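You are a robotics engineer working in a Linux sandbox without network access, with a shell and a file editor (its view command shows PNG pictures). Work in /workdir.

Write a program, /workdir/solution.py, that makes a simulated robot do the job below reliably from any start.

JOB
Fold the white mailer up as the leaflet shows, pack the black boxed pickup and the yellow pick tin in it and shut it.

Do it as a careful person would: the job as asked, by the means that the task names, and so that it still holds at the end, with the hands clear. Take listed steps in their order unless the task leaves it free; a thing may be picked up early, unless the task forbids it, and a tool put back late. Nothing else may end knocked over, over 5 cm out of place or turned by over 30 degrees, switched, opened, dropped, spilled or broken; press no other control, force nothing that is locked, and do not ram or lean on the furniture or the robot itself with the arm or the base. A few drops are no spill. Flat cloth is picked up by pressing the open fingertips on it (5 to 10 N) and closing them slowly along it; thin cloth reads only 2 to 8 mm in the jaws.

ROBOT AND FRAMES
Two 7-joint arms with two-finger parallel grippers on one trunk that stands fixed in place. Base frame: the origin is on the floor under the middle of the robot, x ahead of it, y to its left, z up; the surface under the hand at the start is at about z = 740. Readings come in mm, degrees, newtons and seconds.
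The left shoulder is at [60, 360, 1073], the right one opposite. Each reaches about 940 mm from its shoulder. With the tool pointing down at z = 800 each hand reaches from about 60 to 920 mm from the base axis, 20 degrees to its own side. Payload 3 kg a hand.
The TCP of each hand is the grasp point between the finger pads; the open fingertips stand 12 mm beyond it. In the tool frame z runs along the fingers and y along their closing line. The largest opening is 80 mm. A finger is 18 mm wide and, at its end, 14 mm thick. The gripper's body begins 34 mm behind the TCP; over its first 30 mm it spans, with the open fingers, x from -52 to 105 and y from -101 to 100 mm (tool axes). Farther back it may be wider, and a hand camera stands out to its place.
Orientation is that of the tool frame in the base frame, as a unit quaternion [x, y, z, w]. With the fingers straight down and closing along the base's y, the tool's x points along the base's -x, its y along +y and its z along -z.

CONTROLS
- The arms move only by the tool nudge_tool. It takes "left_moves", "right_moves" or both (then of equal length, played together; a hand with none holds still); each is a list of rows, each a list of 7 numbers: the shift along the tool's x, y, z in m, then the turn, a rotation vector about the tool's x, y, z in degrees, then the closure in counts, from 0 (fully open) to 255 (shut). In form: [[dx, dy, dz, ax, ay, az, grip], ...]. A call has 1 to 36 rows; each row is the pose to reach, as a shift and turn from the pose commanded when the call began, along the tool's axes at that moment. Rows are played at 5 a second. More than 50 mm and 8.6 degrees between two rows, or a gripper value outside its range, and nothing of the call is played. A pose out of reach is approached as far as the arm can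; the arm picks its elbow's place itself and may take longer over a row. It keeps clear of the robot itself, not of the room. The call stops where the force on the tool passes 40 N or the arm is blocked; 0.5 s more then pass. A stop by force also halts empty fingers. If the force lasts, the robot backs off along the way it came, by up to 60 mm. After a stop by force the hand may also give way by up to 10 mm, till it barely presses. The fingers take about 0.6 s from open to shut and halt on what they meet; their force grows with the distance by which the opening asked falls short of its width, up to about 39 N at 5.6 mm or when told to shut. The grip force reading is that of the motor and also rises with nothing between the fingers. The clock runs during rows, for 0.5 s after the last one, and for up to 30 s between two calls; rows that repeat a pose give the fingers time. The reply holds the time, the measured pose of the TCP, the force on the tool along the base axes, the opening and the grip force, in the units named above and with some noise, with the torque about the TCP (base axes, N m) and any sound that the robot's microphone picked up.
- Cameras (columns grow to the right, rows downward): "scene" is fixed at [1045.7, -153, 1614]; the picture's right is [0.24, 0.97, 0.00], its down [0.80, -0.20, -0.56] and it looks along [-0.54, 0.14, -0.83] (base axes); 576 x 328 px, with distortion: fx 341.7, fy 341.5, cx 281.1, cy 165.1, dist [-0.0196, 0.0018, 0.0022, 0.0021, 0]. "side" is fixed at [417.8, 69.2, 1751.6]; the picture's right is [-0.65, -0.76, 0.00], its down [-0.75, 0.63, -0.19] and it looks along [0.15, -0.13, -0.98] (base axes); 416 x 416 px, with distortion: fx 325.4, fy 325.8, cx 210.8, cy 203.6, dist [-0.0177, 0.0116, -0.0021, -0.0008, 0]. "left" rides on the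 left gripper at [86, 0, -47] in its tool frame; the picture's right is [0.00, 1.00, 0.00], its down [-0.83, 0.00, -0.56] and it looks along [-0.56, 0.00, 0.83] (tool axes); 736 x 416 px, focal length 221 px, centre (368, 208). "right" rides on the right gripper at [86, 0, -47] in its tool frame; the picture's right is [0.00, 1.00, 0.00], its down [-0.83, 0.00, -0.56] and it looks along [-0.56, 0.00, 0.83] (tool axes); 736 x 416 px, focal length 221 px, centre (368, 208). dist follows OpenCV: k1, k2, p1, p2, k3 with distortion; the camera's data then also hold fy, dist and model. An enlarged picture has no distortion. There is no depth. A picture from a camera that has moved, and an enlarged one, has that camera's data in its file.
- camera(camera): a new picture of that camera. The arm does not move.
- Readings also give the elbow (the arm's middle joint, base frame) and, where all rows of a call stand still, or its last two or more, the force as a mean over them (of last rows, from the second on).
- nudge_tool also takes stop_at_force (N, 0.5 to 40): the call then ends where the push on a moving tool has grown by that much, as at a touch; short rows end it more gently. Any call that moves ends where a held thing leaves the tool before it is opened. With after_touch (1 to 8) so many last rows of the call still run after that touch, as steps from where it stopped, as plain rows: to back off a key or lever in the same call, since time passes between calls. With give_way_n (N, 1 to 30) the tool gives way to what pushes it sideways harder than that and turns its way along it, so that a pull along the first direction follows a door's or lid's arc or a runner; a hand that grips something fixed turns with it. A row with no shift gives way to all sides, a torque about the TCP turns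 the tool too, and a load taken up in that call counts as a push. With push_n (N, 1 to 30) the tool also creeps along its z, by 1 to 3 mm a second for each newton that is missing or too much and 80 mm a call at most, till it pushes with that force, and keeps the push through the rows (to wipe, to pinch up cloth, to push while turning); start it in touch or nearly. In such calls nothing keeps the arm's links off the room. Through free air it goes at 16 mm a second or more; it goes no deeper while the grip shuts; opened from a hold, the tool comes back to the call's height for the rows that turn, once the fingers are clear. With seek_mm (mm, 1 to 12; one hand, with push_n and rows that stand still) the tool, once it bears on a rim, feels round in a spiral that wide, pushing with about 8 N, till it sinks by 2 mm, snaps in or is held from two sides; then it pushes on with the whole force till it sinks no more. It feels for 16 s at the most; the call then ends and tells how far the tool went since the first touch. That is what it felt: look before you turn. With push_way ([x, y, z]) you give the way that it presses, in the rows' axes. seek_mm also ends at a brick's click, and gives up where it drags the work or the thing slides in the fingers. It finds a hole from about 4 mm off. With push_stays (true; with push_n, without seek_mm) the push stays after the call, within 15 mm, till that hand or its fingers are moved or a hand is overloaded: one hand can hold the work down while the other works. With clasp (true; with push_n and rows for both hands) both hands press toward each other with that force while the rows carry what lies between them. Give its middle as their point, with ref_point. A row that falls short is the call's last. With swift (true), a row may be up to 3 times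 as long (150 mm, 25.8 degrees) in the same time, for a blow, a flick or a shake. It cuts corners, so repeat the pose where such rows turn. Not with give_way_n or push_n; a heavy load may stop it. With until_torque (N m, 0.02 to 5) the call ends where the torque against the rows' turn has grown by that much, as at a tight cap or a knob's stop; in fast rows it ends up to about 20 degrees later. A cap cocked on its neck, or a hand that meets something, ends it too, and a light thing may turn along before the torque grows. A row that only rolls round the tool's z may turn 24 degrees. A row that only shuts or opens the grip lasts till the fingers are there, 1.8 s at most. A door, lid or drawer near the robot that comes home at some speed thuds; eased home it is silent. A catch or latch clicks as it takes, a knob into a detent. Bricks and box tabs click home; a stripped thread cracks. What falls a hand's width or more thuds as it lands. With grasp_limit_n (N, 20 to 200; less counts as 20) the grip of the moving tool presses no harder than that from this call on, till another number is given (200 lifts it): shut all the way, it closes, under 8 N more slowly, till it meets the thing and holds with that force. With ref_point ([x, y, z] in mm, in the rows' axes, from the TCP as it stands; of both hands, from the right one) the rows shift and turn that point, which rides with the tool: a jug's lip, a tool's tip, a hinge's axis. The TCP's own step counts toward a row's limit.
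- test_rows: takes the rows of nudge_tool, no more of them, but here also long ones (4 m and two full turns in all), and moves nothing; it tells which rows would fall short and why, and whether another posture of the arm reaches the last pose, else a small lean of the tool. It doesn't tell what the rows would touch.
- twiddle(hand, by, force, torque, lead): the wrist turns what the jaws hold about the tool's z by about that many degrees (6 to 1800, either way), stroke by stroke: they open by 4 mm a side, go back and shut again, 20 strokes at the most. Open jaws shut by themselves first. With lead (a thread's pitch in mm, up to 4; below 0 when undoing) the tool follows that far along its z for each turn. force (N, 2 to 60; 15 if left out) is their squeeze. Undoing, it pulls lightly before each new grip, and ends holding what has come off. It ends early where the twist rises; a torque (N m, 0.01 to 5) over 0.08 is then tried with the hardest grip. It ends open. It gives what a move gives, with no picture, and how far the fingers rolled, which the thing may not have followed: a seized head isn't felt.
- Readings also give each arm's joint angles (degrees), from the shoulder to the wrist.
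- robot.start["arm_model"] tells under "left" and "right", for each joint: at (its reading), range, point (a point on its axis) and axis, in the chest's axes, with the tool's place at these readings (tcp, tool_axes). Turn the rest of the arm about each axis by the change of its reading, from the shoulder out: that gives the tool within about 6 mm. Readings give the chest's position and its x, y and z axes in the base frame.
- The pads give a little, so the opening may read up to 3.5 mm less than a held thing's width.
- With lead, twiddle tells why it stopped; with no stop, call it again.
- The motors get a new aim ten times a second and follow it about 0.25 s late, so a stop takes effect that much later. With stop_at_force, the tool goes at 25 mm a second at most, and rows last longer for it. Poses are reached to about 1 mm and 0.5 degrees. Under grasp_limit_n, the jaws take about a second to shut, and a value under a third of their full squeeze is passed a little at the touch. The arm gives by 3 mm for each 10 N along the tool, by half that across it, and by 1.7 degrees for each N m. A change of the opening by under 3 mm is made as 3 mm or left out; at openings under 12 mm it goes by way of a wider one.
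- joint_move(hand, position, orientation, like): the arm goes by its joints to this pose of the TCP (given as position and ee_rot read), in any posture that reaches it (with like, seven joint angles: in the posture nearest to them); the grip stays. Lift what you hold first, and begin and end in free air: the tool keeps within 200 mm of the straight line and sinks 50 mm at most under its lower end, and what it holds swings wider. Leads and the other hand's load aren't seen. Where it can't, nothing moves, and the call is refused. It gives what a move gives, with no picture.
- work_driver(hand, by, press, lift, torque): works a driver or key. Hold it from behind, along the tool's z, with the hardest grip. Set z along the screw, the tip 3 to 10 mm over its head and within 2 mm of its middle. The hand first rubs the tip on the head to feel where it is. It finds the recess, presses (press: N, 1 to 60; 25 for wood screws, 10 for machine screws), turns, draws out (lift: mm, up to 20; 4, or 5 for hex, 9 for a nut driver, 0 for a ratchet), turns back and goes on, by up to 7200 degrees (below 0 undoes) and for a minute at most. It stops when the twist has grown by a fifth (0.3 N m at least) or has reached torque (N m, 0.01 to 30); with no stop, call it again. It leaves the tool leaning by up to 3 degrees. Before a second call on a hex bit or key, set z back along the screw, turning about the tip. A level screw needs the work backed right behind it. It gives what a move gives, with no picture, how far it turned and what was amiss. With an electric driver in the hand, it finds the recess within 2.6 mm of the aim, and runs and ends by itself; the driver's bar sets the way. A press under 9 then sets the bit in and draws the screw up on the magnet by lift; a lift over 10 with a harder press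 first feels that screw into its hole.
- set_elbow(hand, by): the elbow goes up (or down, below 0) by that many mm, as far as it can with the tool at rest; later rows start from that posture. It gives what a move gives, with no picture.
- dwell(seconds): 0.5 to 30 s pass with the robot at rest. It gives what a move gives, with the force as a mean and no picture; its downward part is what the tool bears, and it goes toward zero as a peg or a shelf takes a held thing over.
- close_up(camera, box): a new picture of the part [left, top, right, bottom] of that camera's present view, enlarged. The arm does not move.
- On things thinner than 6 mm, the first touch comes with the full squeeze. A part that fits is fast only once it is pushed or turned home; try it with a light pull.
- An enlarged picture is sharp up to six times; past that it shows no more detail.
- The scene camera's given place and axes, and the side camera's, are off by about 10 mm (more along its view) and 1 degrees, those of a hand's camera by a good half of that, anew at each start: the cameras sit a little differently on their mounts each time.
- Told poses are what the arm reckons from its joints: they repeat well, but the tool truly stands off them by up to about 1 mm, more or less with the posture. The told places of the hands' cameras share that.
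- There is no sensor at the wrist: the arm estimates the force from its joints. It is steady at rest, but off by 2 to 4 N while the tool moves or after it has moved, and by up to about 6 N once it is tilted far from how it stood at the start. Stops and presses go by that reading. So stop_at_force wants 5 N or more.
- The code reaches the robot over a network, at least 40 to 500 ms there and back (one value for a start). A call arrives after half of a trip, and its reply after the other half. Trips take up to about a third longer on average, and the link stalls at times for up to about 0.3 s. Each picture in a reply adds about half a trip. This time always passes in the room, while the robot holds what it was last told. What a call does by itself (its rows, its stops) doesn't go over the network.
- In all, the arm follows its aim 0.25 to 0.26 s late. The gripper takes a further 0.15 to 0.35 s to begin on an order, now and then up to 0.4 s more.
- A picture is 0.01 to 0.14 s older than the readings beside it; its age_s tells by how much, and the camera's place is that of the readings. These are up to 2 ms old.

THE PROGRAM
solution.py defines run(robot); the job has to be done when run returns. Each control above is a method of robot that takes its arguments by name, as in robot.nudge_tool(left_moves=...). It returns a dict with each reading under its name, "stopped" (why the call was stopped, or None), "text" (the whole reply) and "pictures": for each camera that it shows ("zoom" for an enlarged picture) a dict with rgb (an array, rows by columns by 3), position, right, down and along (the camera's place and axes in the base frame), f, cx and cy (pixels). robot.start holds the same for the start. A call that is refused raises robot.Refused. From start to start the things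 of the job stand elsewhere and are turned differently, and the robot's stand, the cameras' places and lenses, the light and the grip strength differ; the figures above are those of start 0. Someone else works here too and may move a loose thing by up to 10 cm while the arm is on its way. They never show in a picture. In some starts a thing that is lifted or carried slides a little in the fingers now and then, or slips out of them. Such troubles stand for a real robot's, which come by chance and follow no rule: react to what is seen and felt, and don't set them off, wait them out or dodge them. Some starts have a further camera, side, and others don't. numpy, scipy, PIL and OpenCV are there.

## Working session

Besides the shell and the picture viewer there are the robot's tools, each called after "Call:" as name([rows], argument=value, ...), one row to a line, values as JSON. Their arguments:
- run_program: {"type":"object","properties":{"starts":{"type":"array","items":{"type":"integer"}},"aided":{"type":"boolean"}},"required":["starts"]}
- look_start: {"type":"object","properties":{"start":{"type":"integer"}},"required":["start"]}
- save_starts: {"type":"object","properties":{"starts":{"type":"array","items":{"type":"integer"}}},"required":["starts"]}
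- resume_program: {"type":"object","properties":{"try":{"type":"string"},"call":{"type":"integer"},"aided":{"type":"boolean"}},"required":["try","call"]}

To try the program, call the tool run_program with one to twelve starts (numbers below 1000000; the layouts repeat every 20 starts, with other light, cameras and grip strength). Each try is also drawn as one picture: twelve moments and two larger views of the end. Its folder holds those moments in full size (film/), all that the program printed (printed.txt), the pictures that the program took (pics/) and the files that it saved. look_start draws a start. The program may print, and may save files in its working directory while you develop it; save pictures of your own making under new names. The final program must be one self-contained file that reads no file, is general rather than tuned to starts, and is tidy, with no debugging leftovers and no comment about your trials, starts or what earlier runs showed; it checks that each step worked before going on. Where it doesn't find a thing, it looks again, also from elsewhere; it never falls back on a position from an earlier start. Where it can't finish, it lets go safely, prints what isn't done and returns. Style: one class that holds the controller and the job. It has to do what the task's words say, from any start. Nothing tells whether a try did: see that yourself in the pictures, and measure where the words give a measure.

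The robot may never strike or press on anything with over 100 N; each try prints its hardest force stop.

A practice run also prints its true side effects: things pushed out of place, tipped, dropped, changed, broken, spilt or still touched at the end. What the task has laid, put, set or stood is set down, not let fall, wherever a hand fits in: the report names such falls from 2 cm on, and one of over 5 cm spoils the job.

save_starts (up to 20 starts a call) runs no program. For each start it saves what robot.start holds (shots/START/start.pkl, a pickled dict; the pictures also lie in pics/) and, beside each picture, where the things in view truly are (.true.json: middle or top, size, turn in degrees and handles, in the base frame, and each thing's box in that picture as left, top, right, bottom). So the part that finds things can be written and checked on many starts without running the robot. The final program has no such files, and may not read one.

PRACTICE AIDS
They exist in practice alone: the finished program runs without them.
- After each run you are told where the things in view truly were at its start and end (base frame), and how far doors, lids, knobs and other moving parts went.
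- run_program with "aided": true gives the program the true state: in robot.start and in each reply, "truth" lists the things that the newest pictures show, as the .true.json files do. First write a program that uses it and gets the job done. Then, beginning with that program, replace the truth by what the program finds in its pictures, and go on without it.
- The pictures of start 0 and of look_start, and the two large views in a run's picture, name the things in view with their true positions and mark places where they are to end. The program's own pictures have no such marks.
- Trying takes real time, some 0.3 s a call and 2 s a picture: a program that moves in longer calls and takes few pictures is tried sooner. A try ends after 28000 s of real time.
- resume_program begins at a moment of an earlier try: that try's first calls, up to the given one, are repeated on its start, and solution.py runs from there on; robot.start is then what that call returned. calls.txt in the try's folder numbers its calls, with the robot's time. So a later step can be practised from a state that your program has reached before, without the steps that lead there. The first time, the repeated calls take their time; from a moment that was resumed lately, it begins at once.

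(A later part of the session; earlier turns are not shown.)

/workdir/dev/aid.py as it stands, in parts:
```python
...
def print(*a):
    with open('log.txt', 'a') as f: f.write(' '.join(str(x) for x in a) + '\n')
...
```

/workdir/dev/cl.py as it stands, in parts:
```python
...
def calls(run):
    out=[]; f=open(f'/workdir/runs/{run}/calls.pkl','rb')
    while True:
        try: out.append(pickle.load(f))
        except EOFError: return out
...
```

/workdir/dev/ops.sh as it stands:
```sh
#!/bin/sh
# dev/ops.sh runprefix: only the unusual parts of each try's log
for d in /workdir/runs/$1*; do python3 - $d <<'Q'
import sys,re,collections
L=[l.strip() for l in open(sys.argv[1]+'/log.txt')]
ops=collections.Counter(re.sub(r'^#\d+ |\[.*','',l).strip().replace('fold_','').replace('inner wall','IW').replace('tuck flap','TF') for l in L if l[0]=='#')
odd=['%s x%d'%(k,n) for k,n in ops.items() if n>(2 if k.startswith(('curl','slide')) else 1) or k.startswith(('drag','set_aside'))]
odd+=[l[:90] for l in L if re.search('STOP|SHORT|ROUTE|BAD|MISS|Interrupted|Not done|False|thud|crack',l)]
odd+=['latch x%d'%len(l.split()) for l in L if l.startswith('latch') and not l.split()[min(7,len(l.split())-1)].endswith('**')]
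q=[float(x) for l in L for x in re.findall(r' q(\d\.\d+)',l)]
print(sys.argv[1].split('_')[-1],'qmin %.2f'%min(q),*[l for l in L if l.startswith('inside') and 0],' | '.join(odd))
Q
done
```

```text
truly, parts that move: white mailer left back ear turns from 90 (shut) to 0 (open) degrees: 0 at the start, -19.7 to 142.6 on the way, 89.5 at the end; white mailer left inner wall turns from 90 (shut) to 0 (open) degrees: 0 at the start, 0 to 136.2 on the way, 91.9 at the end; white mailer left wall top turns from 90 (shut) to 0 (open) degrees: 0 at the start, -5.6 to 88.8 on the way, 87.4 at the end; white mailer left outer wall turns from 90 (shut) to 0 (open) degrees: -0 at the start, -2.1 to 90.6 on the way, 89.5 at the end; white mailer left lid wing turns from 90 (shut) to 0 (open) degrees: 0 at the start, 0 to 150 on the way, 89 at the end; white mailer left front ear turns from 90 (shut) to 0 (open) degrees: -0 at the start, -27.8 to 150.9 on the way, 89.5 at the end; white mailer back wall turns from 90 (shut) to 0 (open) degrees: -0 at the start, -0 to 144.8 on the way, 91.3 at the end; white mailer right inner wall turns from 90 (shut) to 0 (open) degrees: 0 at the start, 0 to 134.2 on the way, 91.3 at the end

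start 138: the program ran to its end; ended at 1813 s after 672 calls; force stops 0; side effects: none; picture: runs/121_start138/film.png
truly, at the start (base frame, mm): white mailer middle [327.0, -69.0, 741.0], turned -102.0 degrees; black boxed pickup middle [364.0, 270.0, 749.0], turned -23.0 degrees; white mailer inside top [331.0, -70.0, 743.0], turned -102.0 degrees; yellow pick tin middle [400.0, -388.0, 748.0], turned -109.0 degrees; white mailer right lid wing middle [468.0, -201.0, 741.0], turned to 0.0 degrees (shut 90.0, open 0.0); white mailer left lid wing middle [510.0, -8.0, 741.0], turned to 0.0 degrees (shut 90.0, open 0.0); white mailer right back ear middle [384.0, -193.0, 741.0], turned to 0.0 degrees (shut 90.0, open 0.0); white mailer left back ear middle [431.0, 19.0, 741.0], turned to 0.0 degrees (shut 90.0, open 0.0); white mailer left inner wall middle [366.0, 109.0, 741.0], turned to 0.0 degrees (shut 90.0, open 0.0); white mailer left wall top middle [359.0, 78.0, 741.0], turned to 0.0 degrees (shut 90.0, open 0.0); white mailer tuck flap middle [565.0, -121.0, 741.0], turned to -0.0 degrees (shut 90.0, open 0.0); mailer leaflet middle [739.0, -80.0, 873.0], turned -84.0 degrees; white mailer lid middle [489.0, -105.0, 741.0], turned to -0.0 degrees (shut 90.0, open 0.0); white mailer left outer wall middle [352.0, 46.0, 741.0], turned to -0.0 degrees (shut 90.0, open 0.0); white mailer right inner wall middle [288.0, -248.0, 741.0], turned to 0.0 degrees (shut 90.0, open 0.0); white mailer right wall top middle [295.0, -217.0, 741.0], turned to 0.0 degrees (shut 90.0, open 0.0)
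truly, at the end (base frame, mm): white mailer middle [437.0, -42.0, 741.0], turned -87.0 degrees; black boxed pickup middle [438.0, -12.0, 752.0], turned 3.0 degrees; white mailer inside top [441.0, -41.0, 743.0], turned -87.0 degrees; yellow pick tin middle [436.0, -69.0, 751.0], turned 87.0 degrees; white mailer left wall top middle [432.0, 43.0, 801.0], turned to 87.8 degrees (shut 90.0, open 0.0); white mailer right wall top middle [441.0, -127.0, 801.0], turned to 88.0 degrees (shut 90.0, open 0.0); white mailer left lid wing middle [433.0, 36.0, 777.0], turned to 89.0 degrees (shut 90.0, open 0.0); white mailer left outer wall middle [432.0, 47.0, 771.0], turned to 89.5 degrees (shut 90.0, open 0.0); white mailer right lid wing middle [442.0, -119.0, 777.0], turned to 89.0 degrees (shut 90.0, open 0.0); white mailer right outer wall middle [442.0, -130.0, 771.0], turned to 89.5 degrees (shut 90.0, open 0.0); white mailer left front ear middle [401.0, 42.0, 770.0], turned to 89.5 degrees (shut 90.0, open 0.0); white mailer left inner wall middle [432.0, 40.0, 772.0], turned to 91.5 degrees (shut 90.0, open 0.0); white mailer right back ear middle [471.0, -125.0, 769.0], turned to 89.5 degrees (shut 90.0, open 0.0); white mailer right inner wall middle [441.0, -123.0, 772.0], turned to 91.3 degrees (shut 90.0, open 0.0); white mailer left back ear middle [461.0, 45.0, 769.0], turned to 89.5 degrees (shut 90.0, open 0.0); white mailer right front ear middle [411.0, -128.0, 770.0], turned to 89.5 degrees (shut 90.0, open 0.0)
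truly, parts that move: white mailer right lid wing turns from 90 (shut) to 0 (open) degrees: 0 at the start, 0 to 147.2 on the way, 89 at the end; white mailer left lid wing turns from 90 (shut) to 0 (open) degrees: 0 at the start, 0 to 150.3 on the way, 89 at the end; white mailer right back ear turns from 90 (shut) to 0 (open) degrees: 0 at the start, -24.3 to 142.9 on the way, 89.5 at the end; white mailer left back ear turns from 90 (shut) to 0 (open) degrees: 0 at the start, -24.3 to 144.7 on the way, 89.5 at the end; white mailer left inner wall turns from 90 (shut) to 0 (open) degrees: 0 at the start, 0 to 136.8 on the way, 91.5 at the end; white mailer left wall top turns from 90 (shut) to 0 (open) degrees: 0 at the start, -5.6 to 89.2 on the way, 87.8 at the end; white mailer tuck flap turns from 90 (shut) to 0 (open) degrees: -0 at the start, -0 to 136.5 on the way, 88.3 at the end; white mailer lid turns from 90 (shut) to 0 (open) degrees: -0 at the start, -1.4 to 91.2 on the way, 91.2 at the end
```

```bash
cd /workdir && export PYTHONPATH=dev:$PYTHONPATH && sh dev/ops.sh 121_; for r in runs/121_*; do echo "$r $(grep -E 'Interrupted|STOP|SHORT|BAD|MISSING|ROUTE|Not done' $r/log.txt | cut -c1-110 | tr '\n' '|') $(grep -c thud $r/log.txt)"; done
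```

```text
start121 qmin 0.77 curl TF x3 | curl left IW x3 | curl right IW x3
start123 qmin 0.83 slide x3
start124 qmin 0.72 slide x3
start125 qmin 0.83 slide x4
start127 qmin 0.88 slide x3
start129 qmin 0.84 slide x4
start130 qmin 0.81 slide x3
start132 qmin 0.86 ROUTE right 9 [ 48.6 -38.8  31. ]
start133 qmin 0.72 curl TF x3
start134 qmin 0.76 slide x3 | ear right back x2
start136 qmin 0.81 slide x3
start138 qmin 0.78 pack pickup x4 | pack pick tin x2 | STOP 432 row 6 (left hand): the arm was blocked (arm near the robot's body); t | Interrupted: stopped in row 6 (left hand): the arm was blocked (arm near the robot's body) | inside27 pickup False | inside28 pickup False | STOP 459 row 6 (left hand): the arm was blocked (arm near the robot's body); t | Interrupted: stopped in row 6 (left hand): the arm was blocked (arm near the robot's body) | STOP 460 row 2 (left hand): the arm was blocked (arm near the robot's body); t | inside32 pickup False | inside33 pickup False | STOP 486 row 6 (left hand): the arm was blocked (arm near the robot's body); t | Interrupted: stopped in row 6 (left hand): the arm was blocked (arm near the robot's body) | inside37 pickup False | inside38 pickup False | Interrupted: the pick tin is not held well | inside47 pick tin False | inside48 pick tin False
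runs/121_start121  0
runs/121_start123  0
runs/121_start124  0
runs/121_start125  0
runs/121_start127  0
runs/121_start129  0
runs/121_start130  0
runs/121_start132   ROUTE right 9 [ 48.6 -38.8  31. ]| 0
runs/121_start133  0
runs/121_start134  0
runs/121_start136  0
runs/121_start138   STOP 432 row 6 (left hand): the arm was blocked (arm near the robot's body); t|Interrupted: stopped in row 6 (left hand): the arm was blocked (arm near the robot's body); the commanded pose|  STOP 459 row 6 (left hand): the arm was blocked (arm near the robot's body); t|Interrupted: stopped in row 6 (left hand): the arm was blocked (arm near the robot's body); the commanded pose|  STOP 460 row 2 (left hand): the arm was blocked (arm near the robot's body); t|  STOP 486 row 6 (left hand): the arm was blocked (arm near the robot's body); t|Interrupted: stopped in row 6 (left hand): the arm was blocked (arm near the robot's body); the commanded pose|Interrupted: the pick tin is not held well| 0
```

```bash
cd /workdir && export PYTHONPATH=dev:$PYTHONPATH && sed -n '/pack pickup/,/fold_wing/p' runs/121_start138/log.txt | cut -c1-150; python3 - <<'E'
from cl import *
cs=calls('121_start138')
for c in cs:
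    if c['n'] in list(range(425,437))+list(range(453,463))+list(range(481,489))+list(range(507,520)):
        r=c['reply']
        if 'left_position' in r: print(c['n'],c['control'][:5],c['kw'].get('hand',''),np.array(r['left_position']),np.array(r['left_joint angles']),np.array(r['left_elbow']),'F',np.array(r['left_force']),'w',r['left_width'],'STOP'*bool(r['stopped']))
print(cs[431]['reply']['text'][:700])
E
```

```text
#430 pack pickup
  STOP 432 row 6 (left hand): the arm was blocked (arm near the robot's body); t
Interrupted: stopped in row 6 (left hand): the arm was blocked (arm near the robot's body); the commanded pose is now the measured one
  >26 443,-42,-87  q0.86
  inside27 pickup False
  inside28 pickup False
  items29 pickup err [-1.7 -0.5] 0 pick tin err [ 6.3 -0.5] -0
  items30 pickup err [-1.7 -0.5] 0 pick tin err [ 6.3 -0.5] -0
#457 pack pickup
  STOP 459 row 6 (left hand): the arm was blocked (arm near the robot's body); t
Interrupted: stopped in row 6 (left hand): the arm was blocked (arm near the robot's body); the commanded pose is now the measured one
  STOP 460 row 2 (left hand): the arm was blocked (arm near the robot's body); t
  >31 443,-42,-87 LBE=84 q0.87
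  inside32 pickup False
  inside33 pickup False
  items34 pickup err [-1.7 -0.3] 0 pick tin err [6.3 1.7] -0
  items35 pickup err [-1.7 -0.3] 0 pick tin err [6.3 1.7] -0
#484 pack pickup
  STOP 486 row 6 (left hand): the arm was blocked (arm near the robot's body); t
Interrupted: stopped in row 6 (left hand): the arm was blocked (arm near the robot's body); the commanded pose is now the measured one
  >36 443,-42,-87 LFE=89 q0.87 RIW:91!
  inside37 pickup False
  inside38 pickup False
  items39 pickup err [-2.7 -0.3] 0 pick tin err [5.3 0.7] -0
  items40 pickup err [-2.7 -0.3] 0 pick tin err [6.3 1.7] -0
#511 pack pickup
  items41 pickup err [ 0.3 -0.3] 0
  >42 443,-42,-87  q0.87 RIW:91!
  inside43 pickup True
  items44 pick tin err [5.3 1.6] -0
#542 pack pick tin
  items45 pick tin err [ 0.3 -1.4] -0
Interrupted: the pick tin is not held well
  >46 443,-42,-87  q0.84
  inside47 pick tin False
  inside48 pick tin False
  items49 pick tin err [ 6.3 -1.1] 0
  items50 pick tin err [6.3 0.9] 0
#580 pack pick tin
  items51 pick tin err [-0.7 -1.1] 0
  >52 443,-43,-87  q0.87
  inside53 pick tin True
#609 fold_wing left
425 joint left [ 308.3  217.7 1063.1] [ 92.8 -79.1 -48.7 157.4 -47.6  94.1  76.1] [ 136.2  657.2 1185.9] F [-0.5 -1.5 -0.4] w 72.0 
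426 dwell  [ 308.4  217.8 1063.1] [ 92.8 -79.  -48.7 157.4 -47.6  94.   76. ] [ 136.   656.9 1186.9] F [-0.5 -1.4 -0.5] w 72.0 
427 joint right [ 308.4  217.7 1063.1] [ 92.8 -79.1 -48.7 157.4 -47.6  94.1  76. ] [ 136.1  657.  1185.8] F [-1.1 -1.1  0.2] w 72.0 
428 dwell  [ 308.4  217.8 1063.1] [ 92.8 -79.  -48.7 157.4 -47.6  94.   76. ] [ 136.1  657.  1185.8] F [-1.2 -1.   0.2] w 72.0 
431 joint left [559.8 257.6 860.9] [-60.   36.3  66.4 135.8 -60.3  34.9  29.7] [ 232.1  507.  1308.1] F [-1.3 -0.5  0.5] w 72.0 
432 nudge  [383.  271.4 824.2] [-40.3   3.1  45.6 170.  -33.6  -0.3  16.3] [ 155.1  363.  1385. ] F [ 0.4 -2.9  1.7] w 65.9 STOP
433 nudge  [383.3 270.8 837.8] [-96.3   6.5  99.  169.4 -43.5   5.3  23. ] [ 138.   391.8 1388. ] F [ 0.1 -1.9 -0.5] w 65.9 
434 nudge  [559.9 257.9 861. ] [-42.9  21.6  49.5 138.9 -37.2  23.   15.1] [ 224.   426.8 1346.9] F [-2.1 -0.7  0.4] w 65.9 
435 joint left [ 407.7  162.3 1057.4] [ 56.6 -33.1 -30.8 151.7  -4.3  50.1 -58.4] [  32.9  477.9 1375.9] F [-2.9 -2.7  0.4] w 65.9 
436 dwell  [ 407.9  162.5 1057.2] [ 56.6 -33.1 -30.8 151.7  -4.3  50.1 -58.4] [  32.9  477.9 1375.9] F [-2.8 -2.6  0.4] w 65.9 
453 dwell  [ 308.5  217.5 1062.9] [ 92.8 -79.  -48.7 157.5 -47.6  94.   75.9] [ 136.   656.  1187.1] F [-0.4 -2.2  1.5] w 65.9 
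458 joint left [560.2 257.7 860.4] [-60.1  36.5  66.5 135.8 -60.2  35.   29.4] [ 232.1  508.1 1308. ] F [-1.4 -2.5  0.3] w 65.9 
459 nudge  [381.6 271.3 823.9] [-39.6   3.   44.7 170.2 -34.1  -0.5  16.6] [ 154.8  363.  1386.1] F [ 0.4 -2.4  0.4] w 65.9 STOP
460 nudge  [382.4 270.8 825.1] [-49.3   2.8  55.4 170.5 -30.2   0.   13.5] [ 151.9  363.1 1386.1] F [-0.7 -1.4  1.1] w 65.9 STOP
461 nudge  [560.4 258.1 860.8] [-38.2  19.7  45.2 139.3 -32.2  21.5  11.4] [ 222.9  413.9 1350.9] F [-1.7 -0.7  0.8] w 65.9 
462 joint left [ 407.9  162.9 1056.5] [ 56.9 -33.2 -31.2 151.9  -4.5  49.8 -58.3] [  33.2  479.  1376. ] F [-1.1 -0.6 -1.6] w 65.9 
485 joint left [560.6 257.7 861. ] [-60.3  36.6  66.6 135.8 -60.3  35.   29.4] [ 231.9  509.  1307.1] F [-1.  -2.4 -0.9] w 65.9 
486 nudge  [384.5 271.7 824.5] [-42.    3.2  47.4 170.  -32.5  -0.3  15.2] [ 154.9  364.  1384.9] F [-1.8 -2.4 -0.6] w 65.9 STOP
487 nudge  [384.8 271.2 838.3] [-96.1   6.5  98.7 169.3 -42.7   5.2  22.2] [ 139.   391.9 1387.9] F [-2.3 -2.4  0.3] w 65.9 
488 nudge  [560.6 257.8 860.9] [-44.6  22.5  51.1 138.6 -39.2  23.5  16.3] [ 225.1  432.7 1345.2] F [-2.  -2.1  1.2] w 65.9 
507 dwell  [ 308.2  218.1 1063.3] [ 92.8 -79.  -48.6 157.5 -47.7  94.2  75.9] [ 137.1  656.1 1186.9] F [-1.4 -0.3  1.6] w 65.9 
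512 joint left [560.3 257.8 860.7] [-59.5  35.5  65.8 135.9 -59.3  34.1  29.3] [ 232.   504.1 1311.2] F [-1.1 -0.8  1.9] w 65.9 
513 nudge  [351.8 273.6 816.1] [ 36.6   2.8  -3.8 169.8  66.3  -1.3 -55.8] [ 141.9  306.1 1385. ] F [-1.9 -1.3  0.6] w 65.9 
515 nudge  [355.9 273.5 760.9] [  41.7   20.3   -9.8  153.3  121.5    2.4 -110.9] [ 208.   247.2 1341. ] F [-3.  -1.6  0.6] w 65.9 
516 nudge  [355.9 273.5 761. ] [  41.7   20.2   -9.7  153.3  121.4    2.4 -110.9] [ 208.   247.2 1341. ] F [-2.9 -1.1  1.2] w 39.1 
517 nudge  [355.9 273.6 761. ] [  41.7   20.2   -9.7  153.3  121.4    2.4 -110.9] [ 208.   247.2 1341. ] F [-3.  -1.3  0.7] w 39.1 
518 nudge  [355.2 273.1 796.9] [ 31.1  10.3   2.8 161.6  94.9  -2.  -83.5] [ 175.9  284.8 1368.9] F [-2.1 -0.9 -0.5] w 39.1 
519 nudge  [405.9 220.6 841.7] [108.8   7.3 -79.1 164.7  21.3   7.5  12. ] [ 118.8  281.  1383.8] F [-1.8 -0.1 -1.4] w 39.1 
time: 1248.1
left_position: [383.0, 271.4, 824.2]
left_ee_rot: [0.194, 0.978, -0.013, 0.072]
left_force: [0.4, -2.9, 1.7]
left_ft_torque: [0.4, 0.1, -0.09]
left_width: 65.9
left_grip_force: 0.0
left_joint angles: [-40.3, 3.1, 45.6, 170.0, -33.6, -0.3, 16.3]
left_elbow: [155.1, 363.0, 1385.0]
right_position: [308.4, -302.1, 1062.8]
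right_ee_rot: [0.0, 1.0, 0.001, -0.001]
right_force: [-1.2, -0.1, -3.7]
right_ft_torque: [0.14, 0.02, 0.07]
right_width: 22.2
right_grip_force: 0.1
right_joint angles: [73.0, -84.1, -45.1, 161.4, -45.2, 97.3, 59.8]
right_elbow: [25.9, -672.0, 1162.9]
left joints allow a turn about the tool's z of: [0.0, -140.0]
chest position: [-0.1, 0.1, 1073.0]
chest axes: [[1.0,
```

```bash
cd /workdir && ls && wc -l src/*.py
```

```text
__pycache__
dev
pics
runs
shots
solution.py
src
start0
summ.py
  384 src/a_geometry.py
  245 src/b_vision.py
  339 src/c_control.py
  167 src/d_look.py
  698 src/e_job.py
 1833 total
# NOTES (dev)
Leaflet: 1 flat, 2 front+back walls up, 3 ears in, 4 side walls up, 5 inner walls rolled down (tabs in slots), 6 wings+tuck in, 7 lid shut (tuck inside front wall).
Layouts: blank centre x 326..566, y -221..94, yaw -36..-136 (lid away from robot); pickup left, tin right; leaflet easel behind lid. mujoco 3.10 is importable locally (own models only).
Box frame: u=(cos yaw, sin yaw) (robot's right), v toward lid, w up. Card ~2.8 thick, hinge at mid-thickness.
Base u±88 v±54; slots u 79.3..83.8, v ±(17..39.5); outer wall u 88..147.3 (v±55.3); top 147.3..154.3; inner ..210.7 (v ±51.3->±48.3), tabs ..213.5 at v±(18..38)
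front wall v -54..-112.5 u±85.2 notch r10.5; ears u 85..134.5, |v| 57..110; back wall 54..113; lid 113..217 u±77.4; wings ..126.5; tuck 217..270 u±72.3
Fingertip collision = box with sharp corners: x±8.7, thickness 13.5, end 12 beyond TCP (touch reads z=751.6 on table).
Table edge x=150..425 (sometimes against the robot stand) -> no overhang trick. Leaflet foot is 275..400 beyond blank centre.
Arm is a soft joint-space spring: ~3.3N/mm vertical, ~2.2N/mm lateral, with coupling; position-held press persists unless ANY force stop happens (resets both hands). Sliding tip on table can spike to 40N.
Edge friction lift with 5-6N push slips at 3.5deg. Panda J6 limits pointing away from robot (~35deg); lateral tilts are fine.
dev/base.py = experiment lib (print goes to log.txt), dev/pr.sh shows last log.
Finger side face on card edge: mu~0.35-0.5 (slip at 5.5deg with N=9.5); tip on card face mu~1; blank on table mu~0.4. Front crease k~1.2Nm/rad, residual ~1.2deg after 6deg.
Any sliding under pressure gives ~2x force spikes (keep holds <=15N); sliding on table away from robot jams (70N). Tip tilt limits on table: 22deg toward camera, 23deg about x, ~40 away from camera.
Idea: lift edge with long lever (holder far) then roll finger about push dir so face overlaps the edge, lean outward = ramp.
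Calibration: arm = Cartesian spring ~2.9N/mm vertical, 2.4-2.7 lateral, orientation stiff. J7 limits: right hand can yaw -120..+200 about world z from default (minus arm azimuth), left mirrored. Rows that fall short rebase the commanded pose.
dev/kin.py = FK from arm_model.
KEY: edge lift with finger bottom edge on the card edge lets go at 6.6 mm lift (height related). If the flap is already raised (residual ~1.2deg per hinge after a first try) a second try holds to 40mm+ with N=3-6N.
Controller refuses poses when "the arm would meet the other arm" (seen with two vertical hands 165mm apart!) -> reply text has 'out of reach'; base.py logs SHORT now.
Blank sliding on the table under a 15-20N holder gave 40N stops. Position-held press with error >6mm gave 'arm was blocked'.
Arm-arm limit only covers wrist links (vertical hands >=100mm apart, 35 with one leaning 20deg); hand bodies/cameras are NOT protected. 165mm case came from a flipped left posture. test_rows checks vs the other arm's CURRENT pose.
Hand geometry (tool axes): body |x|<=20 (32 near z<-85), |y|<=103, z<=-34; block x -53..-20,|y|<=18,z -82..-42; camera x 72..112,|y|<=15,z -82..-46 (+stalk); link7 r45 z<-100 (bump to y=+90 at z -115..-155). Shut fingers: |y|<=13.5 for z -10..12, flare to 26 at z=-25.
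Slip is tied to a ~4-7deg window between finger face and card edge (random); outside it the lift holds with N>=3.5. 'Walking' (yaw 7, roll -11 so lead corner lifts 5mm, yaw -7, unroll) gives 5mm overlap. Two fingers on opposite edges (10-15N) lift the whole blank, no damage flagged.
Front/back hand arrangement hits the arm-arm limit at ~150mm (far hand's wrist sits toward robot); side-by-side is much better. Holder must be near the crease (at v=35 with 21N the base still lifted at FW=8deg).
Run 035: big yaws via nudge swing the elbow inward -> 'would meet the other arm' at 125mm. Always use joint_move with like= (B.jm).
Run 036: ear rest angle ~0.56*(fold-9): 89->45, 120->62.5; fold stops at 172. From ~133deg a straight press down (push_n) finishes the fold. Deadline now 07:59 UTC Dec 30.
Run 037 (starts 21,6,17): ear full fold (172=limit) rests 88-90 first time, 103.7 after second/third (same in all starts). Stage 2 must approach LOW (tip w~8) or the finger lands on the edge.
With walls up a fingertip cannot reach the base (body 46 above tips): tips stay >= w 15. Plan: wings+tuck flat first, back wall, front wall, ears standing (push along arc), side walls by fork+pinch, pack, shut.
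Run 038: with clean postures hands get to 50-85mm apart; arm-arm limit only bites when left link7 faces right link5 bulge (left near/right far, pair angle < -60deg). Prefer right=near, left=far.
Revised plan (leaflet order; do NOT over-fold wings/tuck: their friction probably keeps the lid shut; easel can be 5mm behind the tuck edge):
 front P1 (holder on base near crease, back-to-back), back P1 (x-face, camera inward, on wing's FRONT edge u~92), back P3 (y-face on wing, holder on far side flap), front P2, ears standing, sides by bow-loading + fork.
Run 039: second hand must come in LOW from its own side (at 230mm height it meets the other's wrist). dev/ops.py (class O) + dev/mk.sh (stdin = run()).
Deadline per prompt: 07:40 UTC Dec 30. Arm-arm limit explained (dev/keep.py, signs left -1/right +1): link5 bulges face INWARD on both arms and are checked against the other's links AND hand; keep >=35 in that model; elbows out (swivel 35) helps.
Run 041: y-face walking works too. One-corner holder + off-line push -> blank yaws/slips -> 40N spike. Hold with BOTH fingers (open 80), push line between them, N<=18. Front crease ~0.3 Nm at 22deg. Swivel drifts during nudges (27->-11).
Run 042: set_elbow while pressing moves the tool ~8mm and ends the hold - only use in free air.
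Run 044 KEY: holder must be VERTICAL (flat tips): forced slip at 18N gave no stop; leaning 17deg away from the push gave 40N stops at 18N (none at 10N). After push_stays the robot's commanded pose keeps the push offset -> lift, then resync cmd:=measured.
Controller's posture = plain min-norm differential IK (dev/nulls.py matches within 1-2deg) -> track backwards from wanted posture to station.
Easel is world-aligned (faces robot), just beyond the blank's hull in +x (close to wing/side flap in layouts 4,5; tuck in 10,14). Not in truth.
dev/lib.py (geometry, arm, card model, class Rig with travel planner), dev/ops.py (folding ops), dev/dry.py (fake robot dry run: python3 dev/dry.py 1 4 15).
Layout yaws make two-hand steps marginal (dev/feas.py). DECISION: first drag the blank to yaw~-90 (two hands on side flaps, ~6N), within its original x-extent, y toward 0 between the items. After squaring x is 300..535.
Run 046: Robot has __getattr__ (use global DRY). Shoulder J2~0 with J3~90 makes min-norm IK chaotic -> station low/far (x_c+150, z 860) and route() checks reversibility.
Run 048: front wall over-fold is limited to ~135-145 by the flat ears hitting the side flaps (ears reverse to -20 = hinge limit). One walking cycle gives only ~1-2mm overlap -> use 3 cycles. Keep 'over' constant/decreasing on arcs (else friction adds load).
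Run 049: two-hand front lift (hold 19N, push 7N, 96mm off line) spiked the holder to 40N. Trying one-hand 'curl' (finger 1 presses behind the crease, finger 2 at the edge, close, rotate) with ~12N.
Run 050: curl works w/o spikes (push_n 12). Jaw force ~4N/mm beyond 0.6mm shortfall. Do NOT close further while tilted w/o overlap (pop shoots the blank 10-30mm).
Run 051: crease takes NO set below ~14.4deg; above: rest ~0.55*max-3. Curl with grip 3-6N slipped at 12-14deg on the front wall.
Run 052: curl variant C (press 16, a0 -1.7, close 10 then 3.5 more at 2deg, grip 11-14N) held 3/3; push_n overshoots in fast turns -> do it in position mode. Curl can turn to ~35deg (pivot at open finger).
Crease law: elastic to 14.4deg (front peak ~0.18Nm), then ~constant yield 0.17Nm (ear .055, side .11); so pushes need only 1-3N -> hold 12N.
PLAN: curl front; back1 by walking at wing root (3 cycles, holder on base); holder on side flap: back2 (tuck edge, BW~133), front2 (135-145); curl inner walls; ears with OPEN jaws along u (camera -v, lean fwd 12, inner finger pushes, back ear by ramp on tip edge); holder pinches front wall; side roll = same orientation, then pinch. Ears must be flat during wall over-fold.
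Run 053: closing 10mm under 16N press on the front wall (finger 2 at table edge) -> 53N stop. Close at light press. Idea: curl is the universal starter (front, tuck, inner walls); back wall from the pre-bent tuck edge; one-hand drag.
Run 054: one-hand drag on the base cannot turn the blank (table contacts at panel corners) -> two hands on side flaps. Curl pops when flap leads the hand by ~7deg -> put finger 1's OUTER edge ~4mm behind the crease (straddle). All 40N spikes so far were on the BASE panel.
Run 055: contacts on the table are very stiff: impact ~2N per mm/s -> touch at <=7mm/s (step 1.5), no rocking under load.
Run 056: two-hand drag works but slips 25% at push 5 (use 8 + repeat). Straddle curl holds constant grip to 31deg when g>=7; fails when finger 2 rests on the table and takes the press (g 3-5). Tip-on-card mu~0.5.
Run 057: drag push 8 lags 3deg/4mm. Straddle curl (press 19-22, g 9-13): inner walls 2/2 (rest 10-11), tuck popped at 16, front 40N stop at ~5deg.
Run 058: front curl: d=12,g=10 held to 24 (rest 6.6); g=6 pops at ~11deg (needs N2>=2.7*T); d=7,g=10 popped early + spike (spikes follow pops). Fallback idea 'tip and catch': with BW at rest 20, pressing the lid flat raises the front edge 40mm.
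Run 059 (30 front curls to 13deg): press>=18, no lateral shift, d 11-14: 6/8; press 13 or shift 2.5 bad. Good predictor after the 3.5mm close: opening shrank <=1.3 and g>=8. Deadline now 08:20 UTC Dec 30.
```

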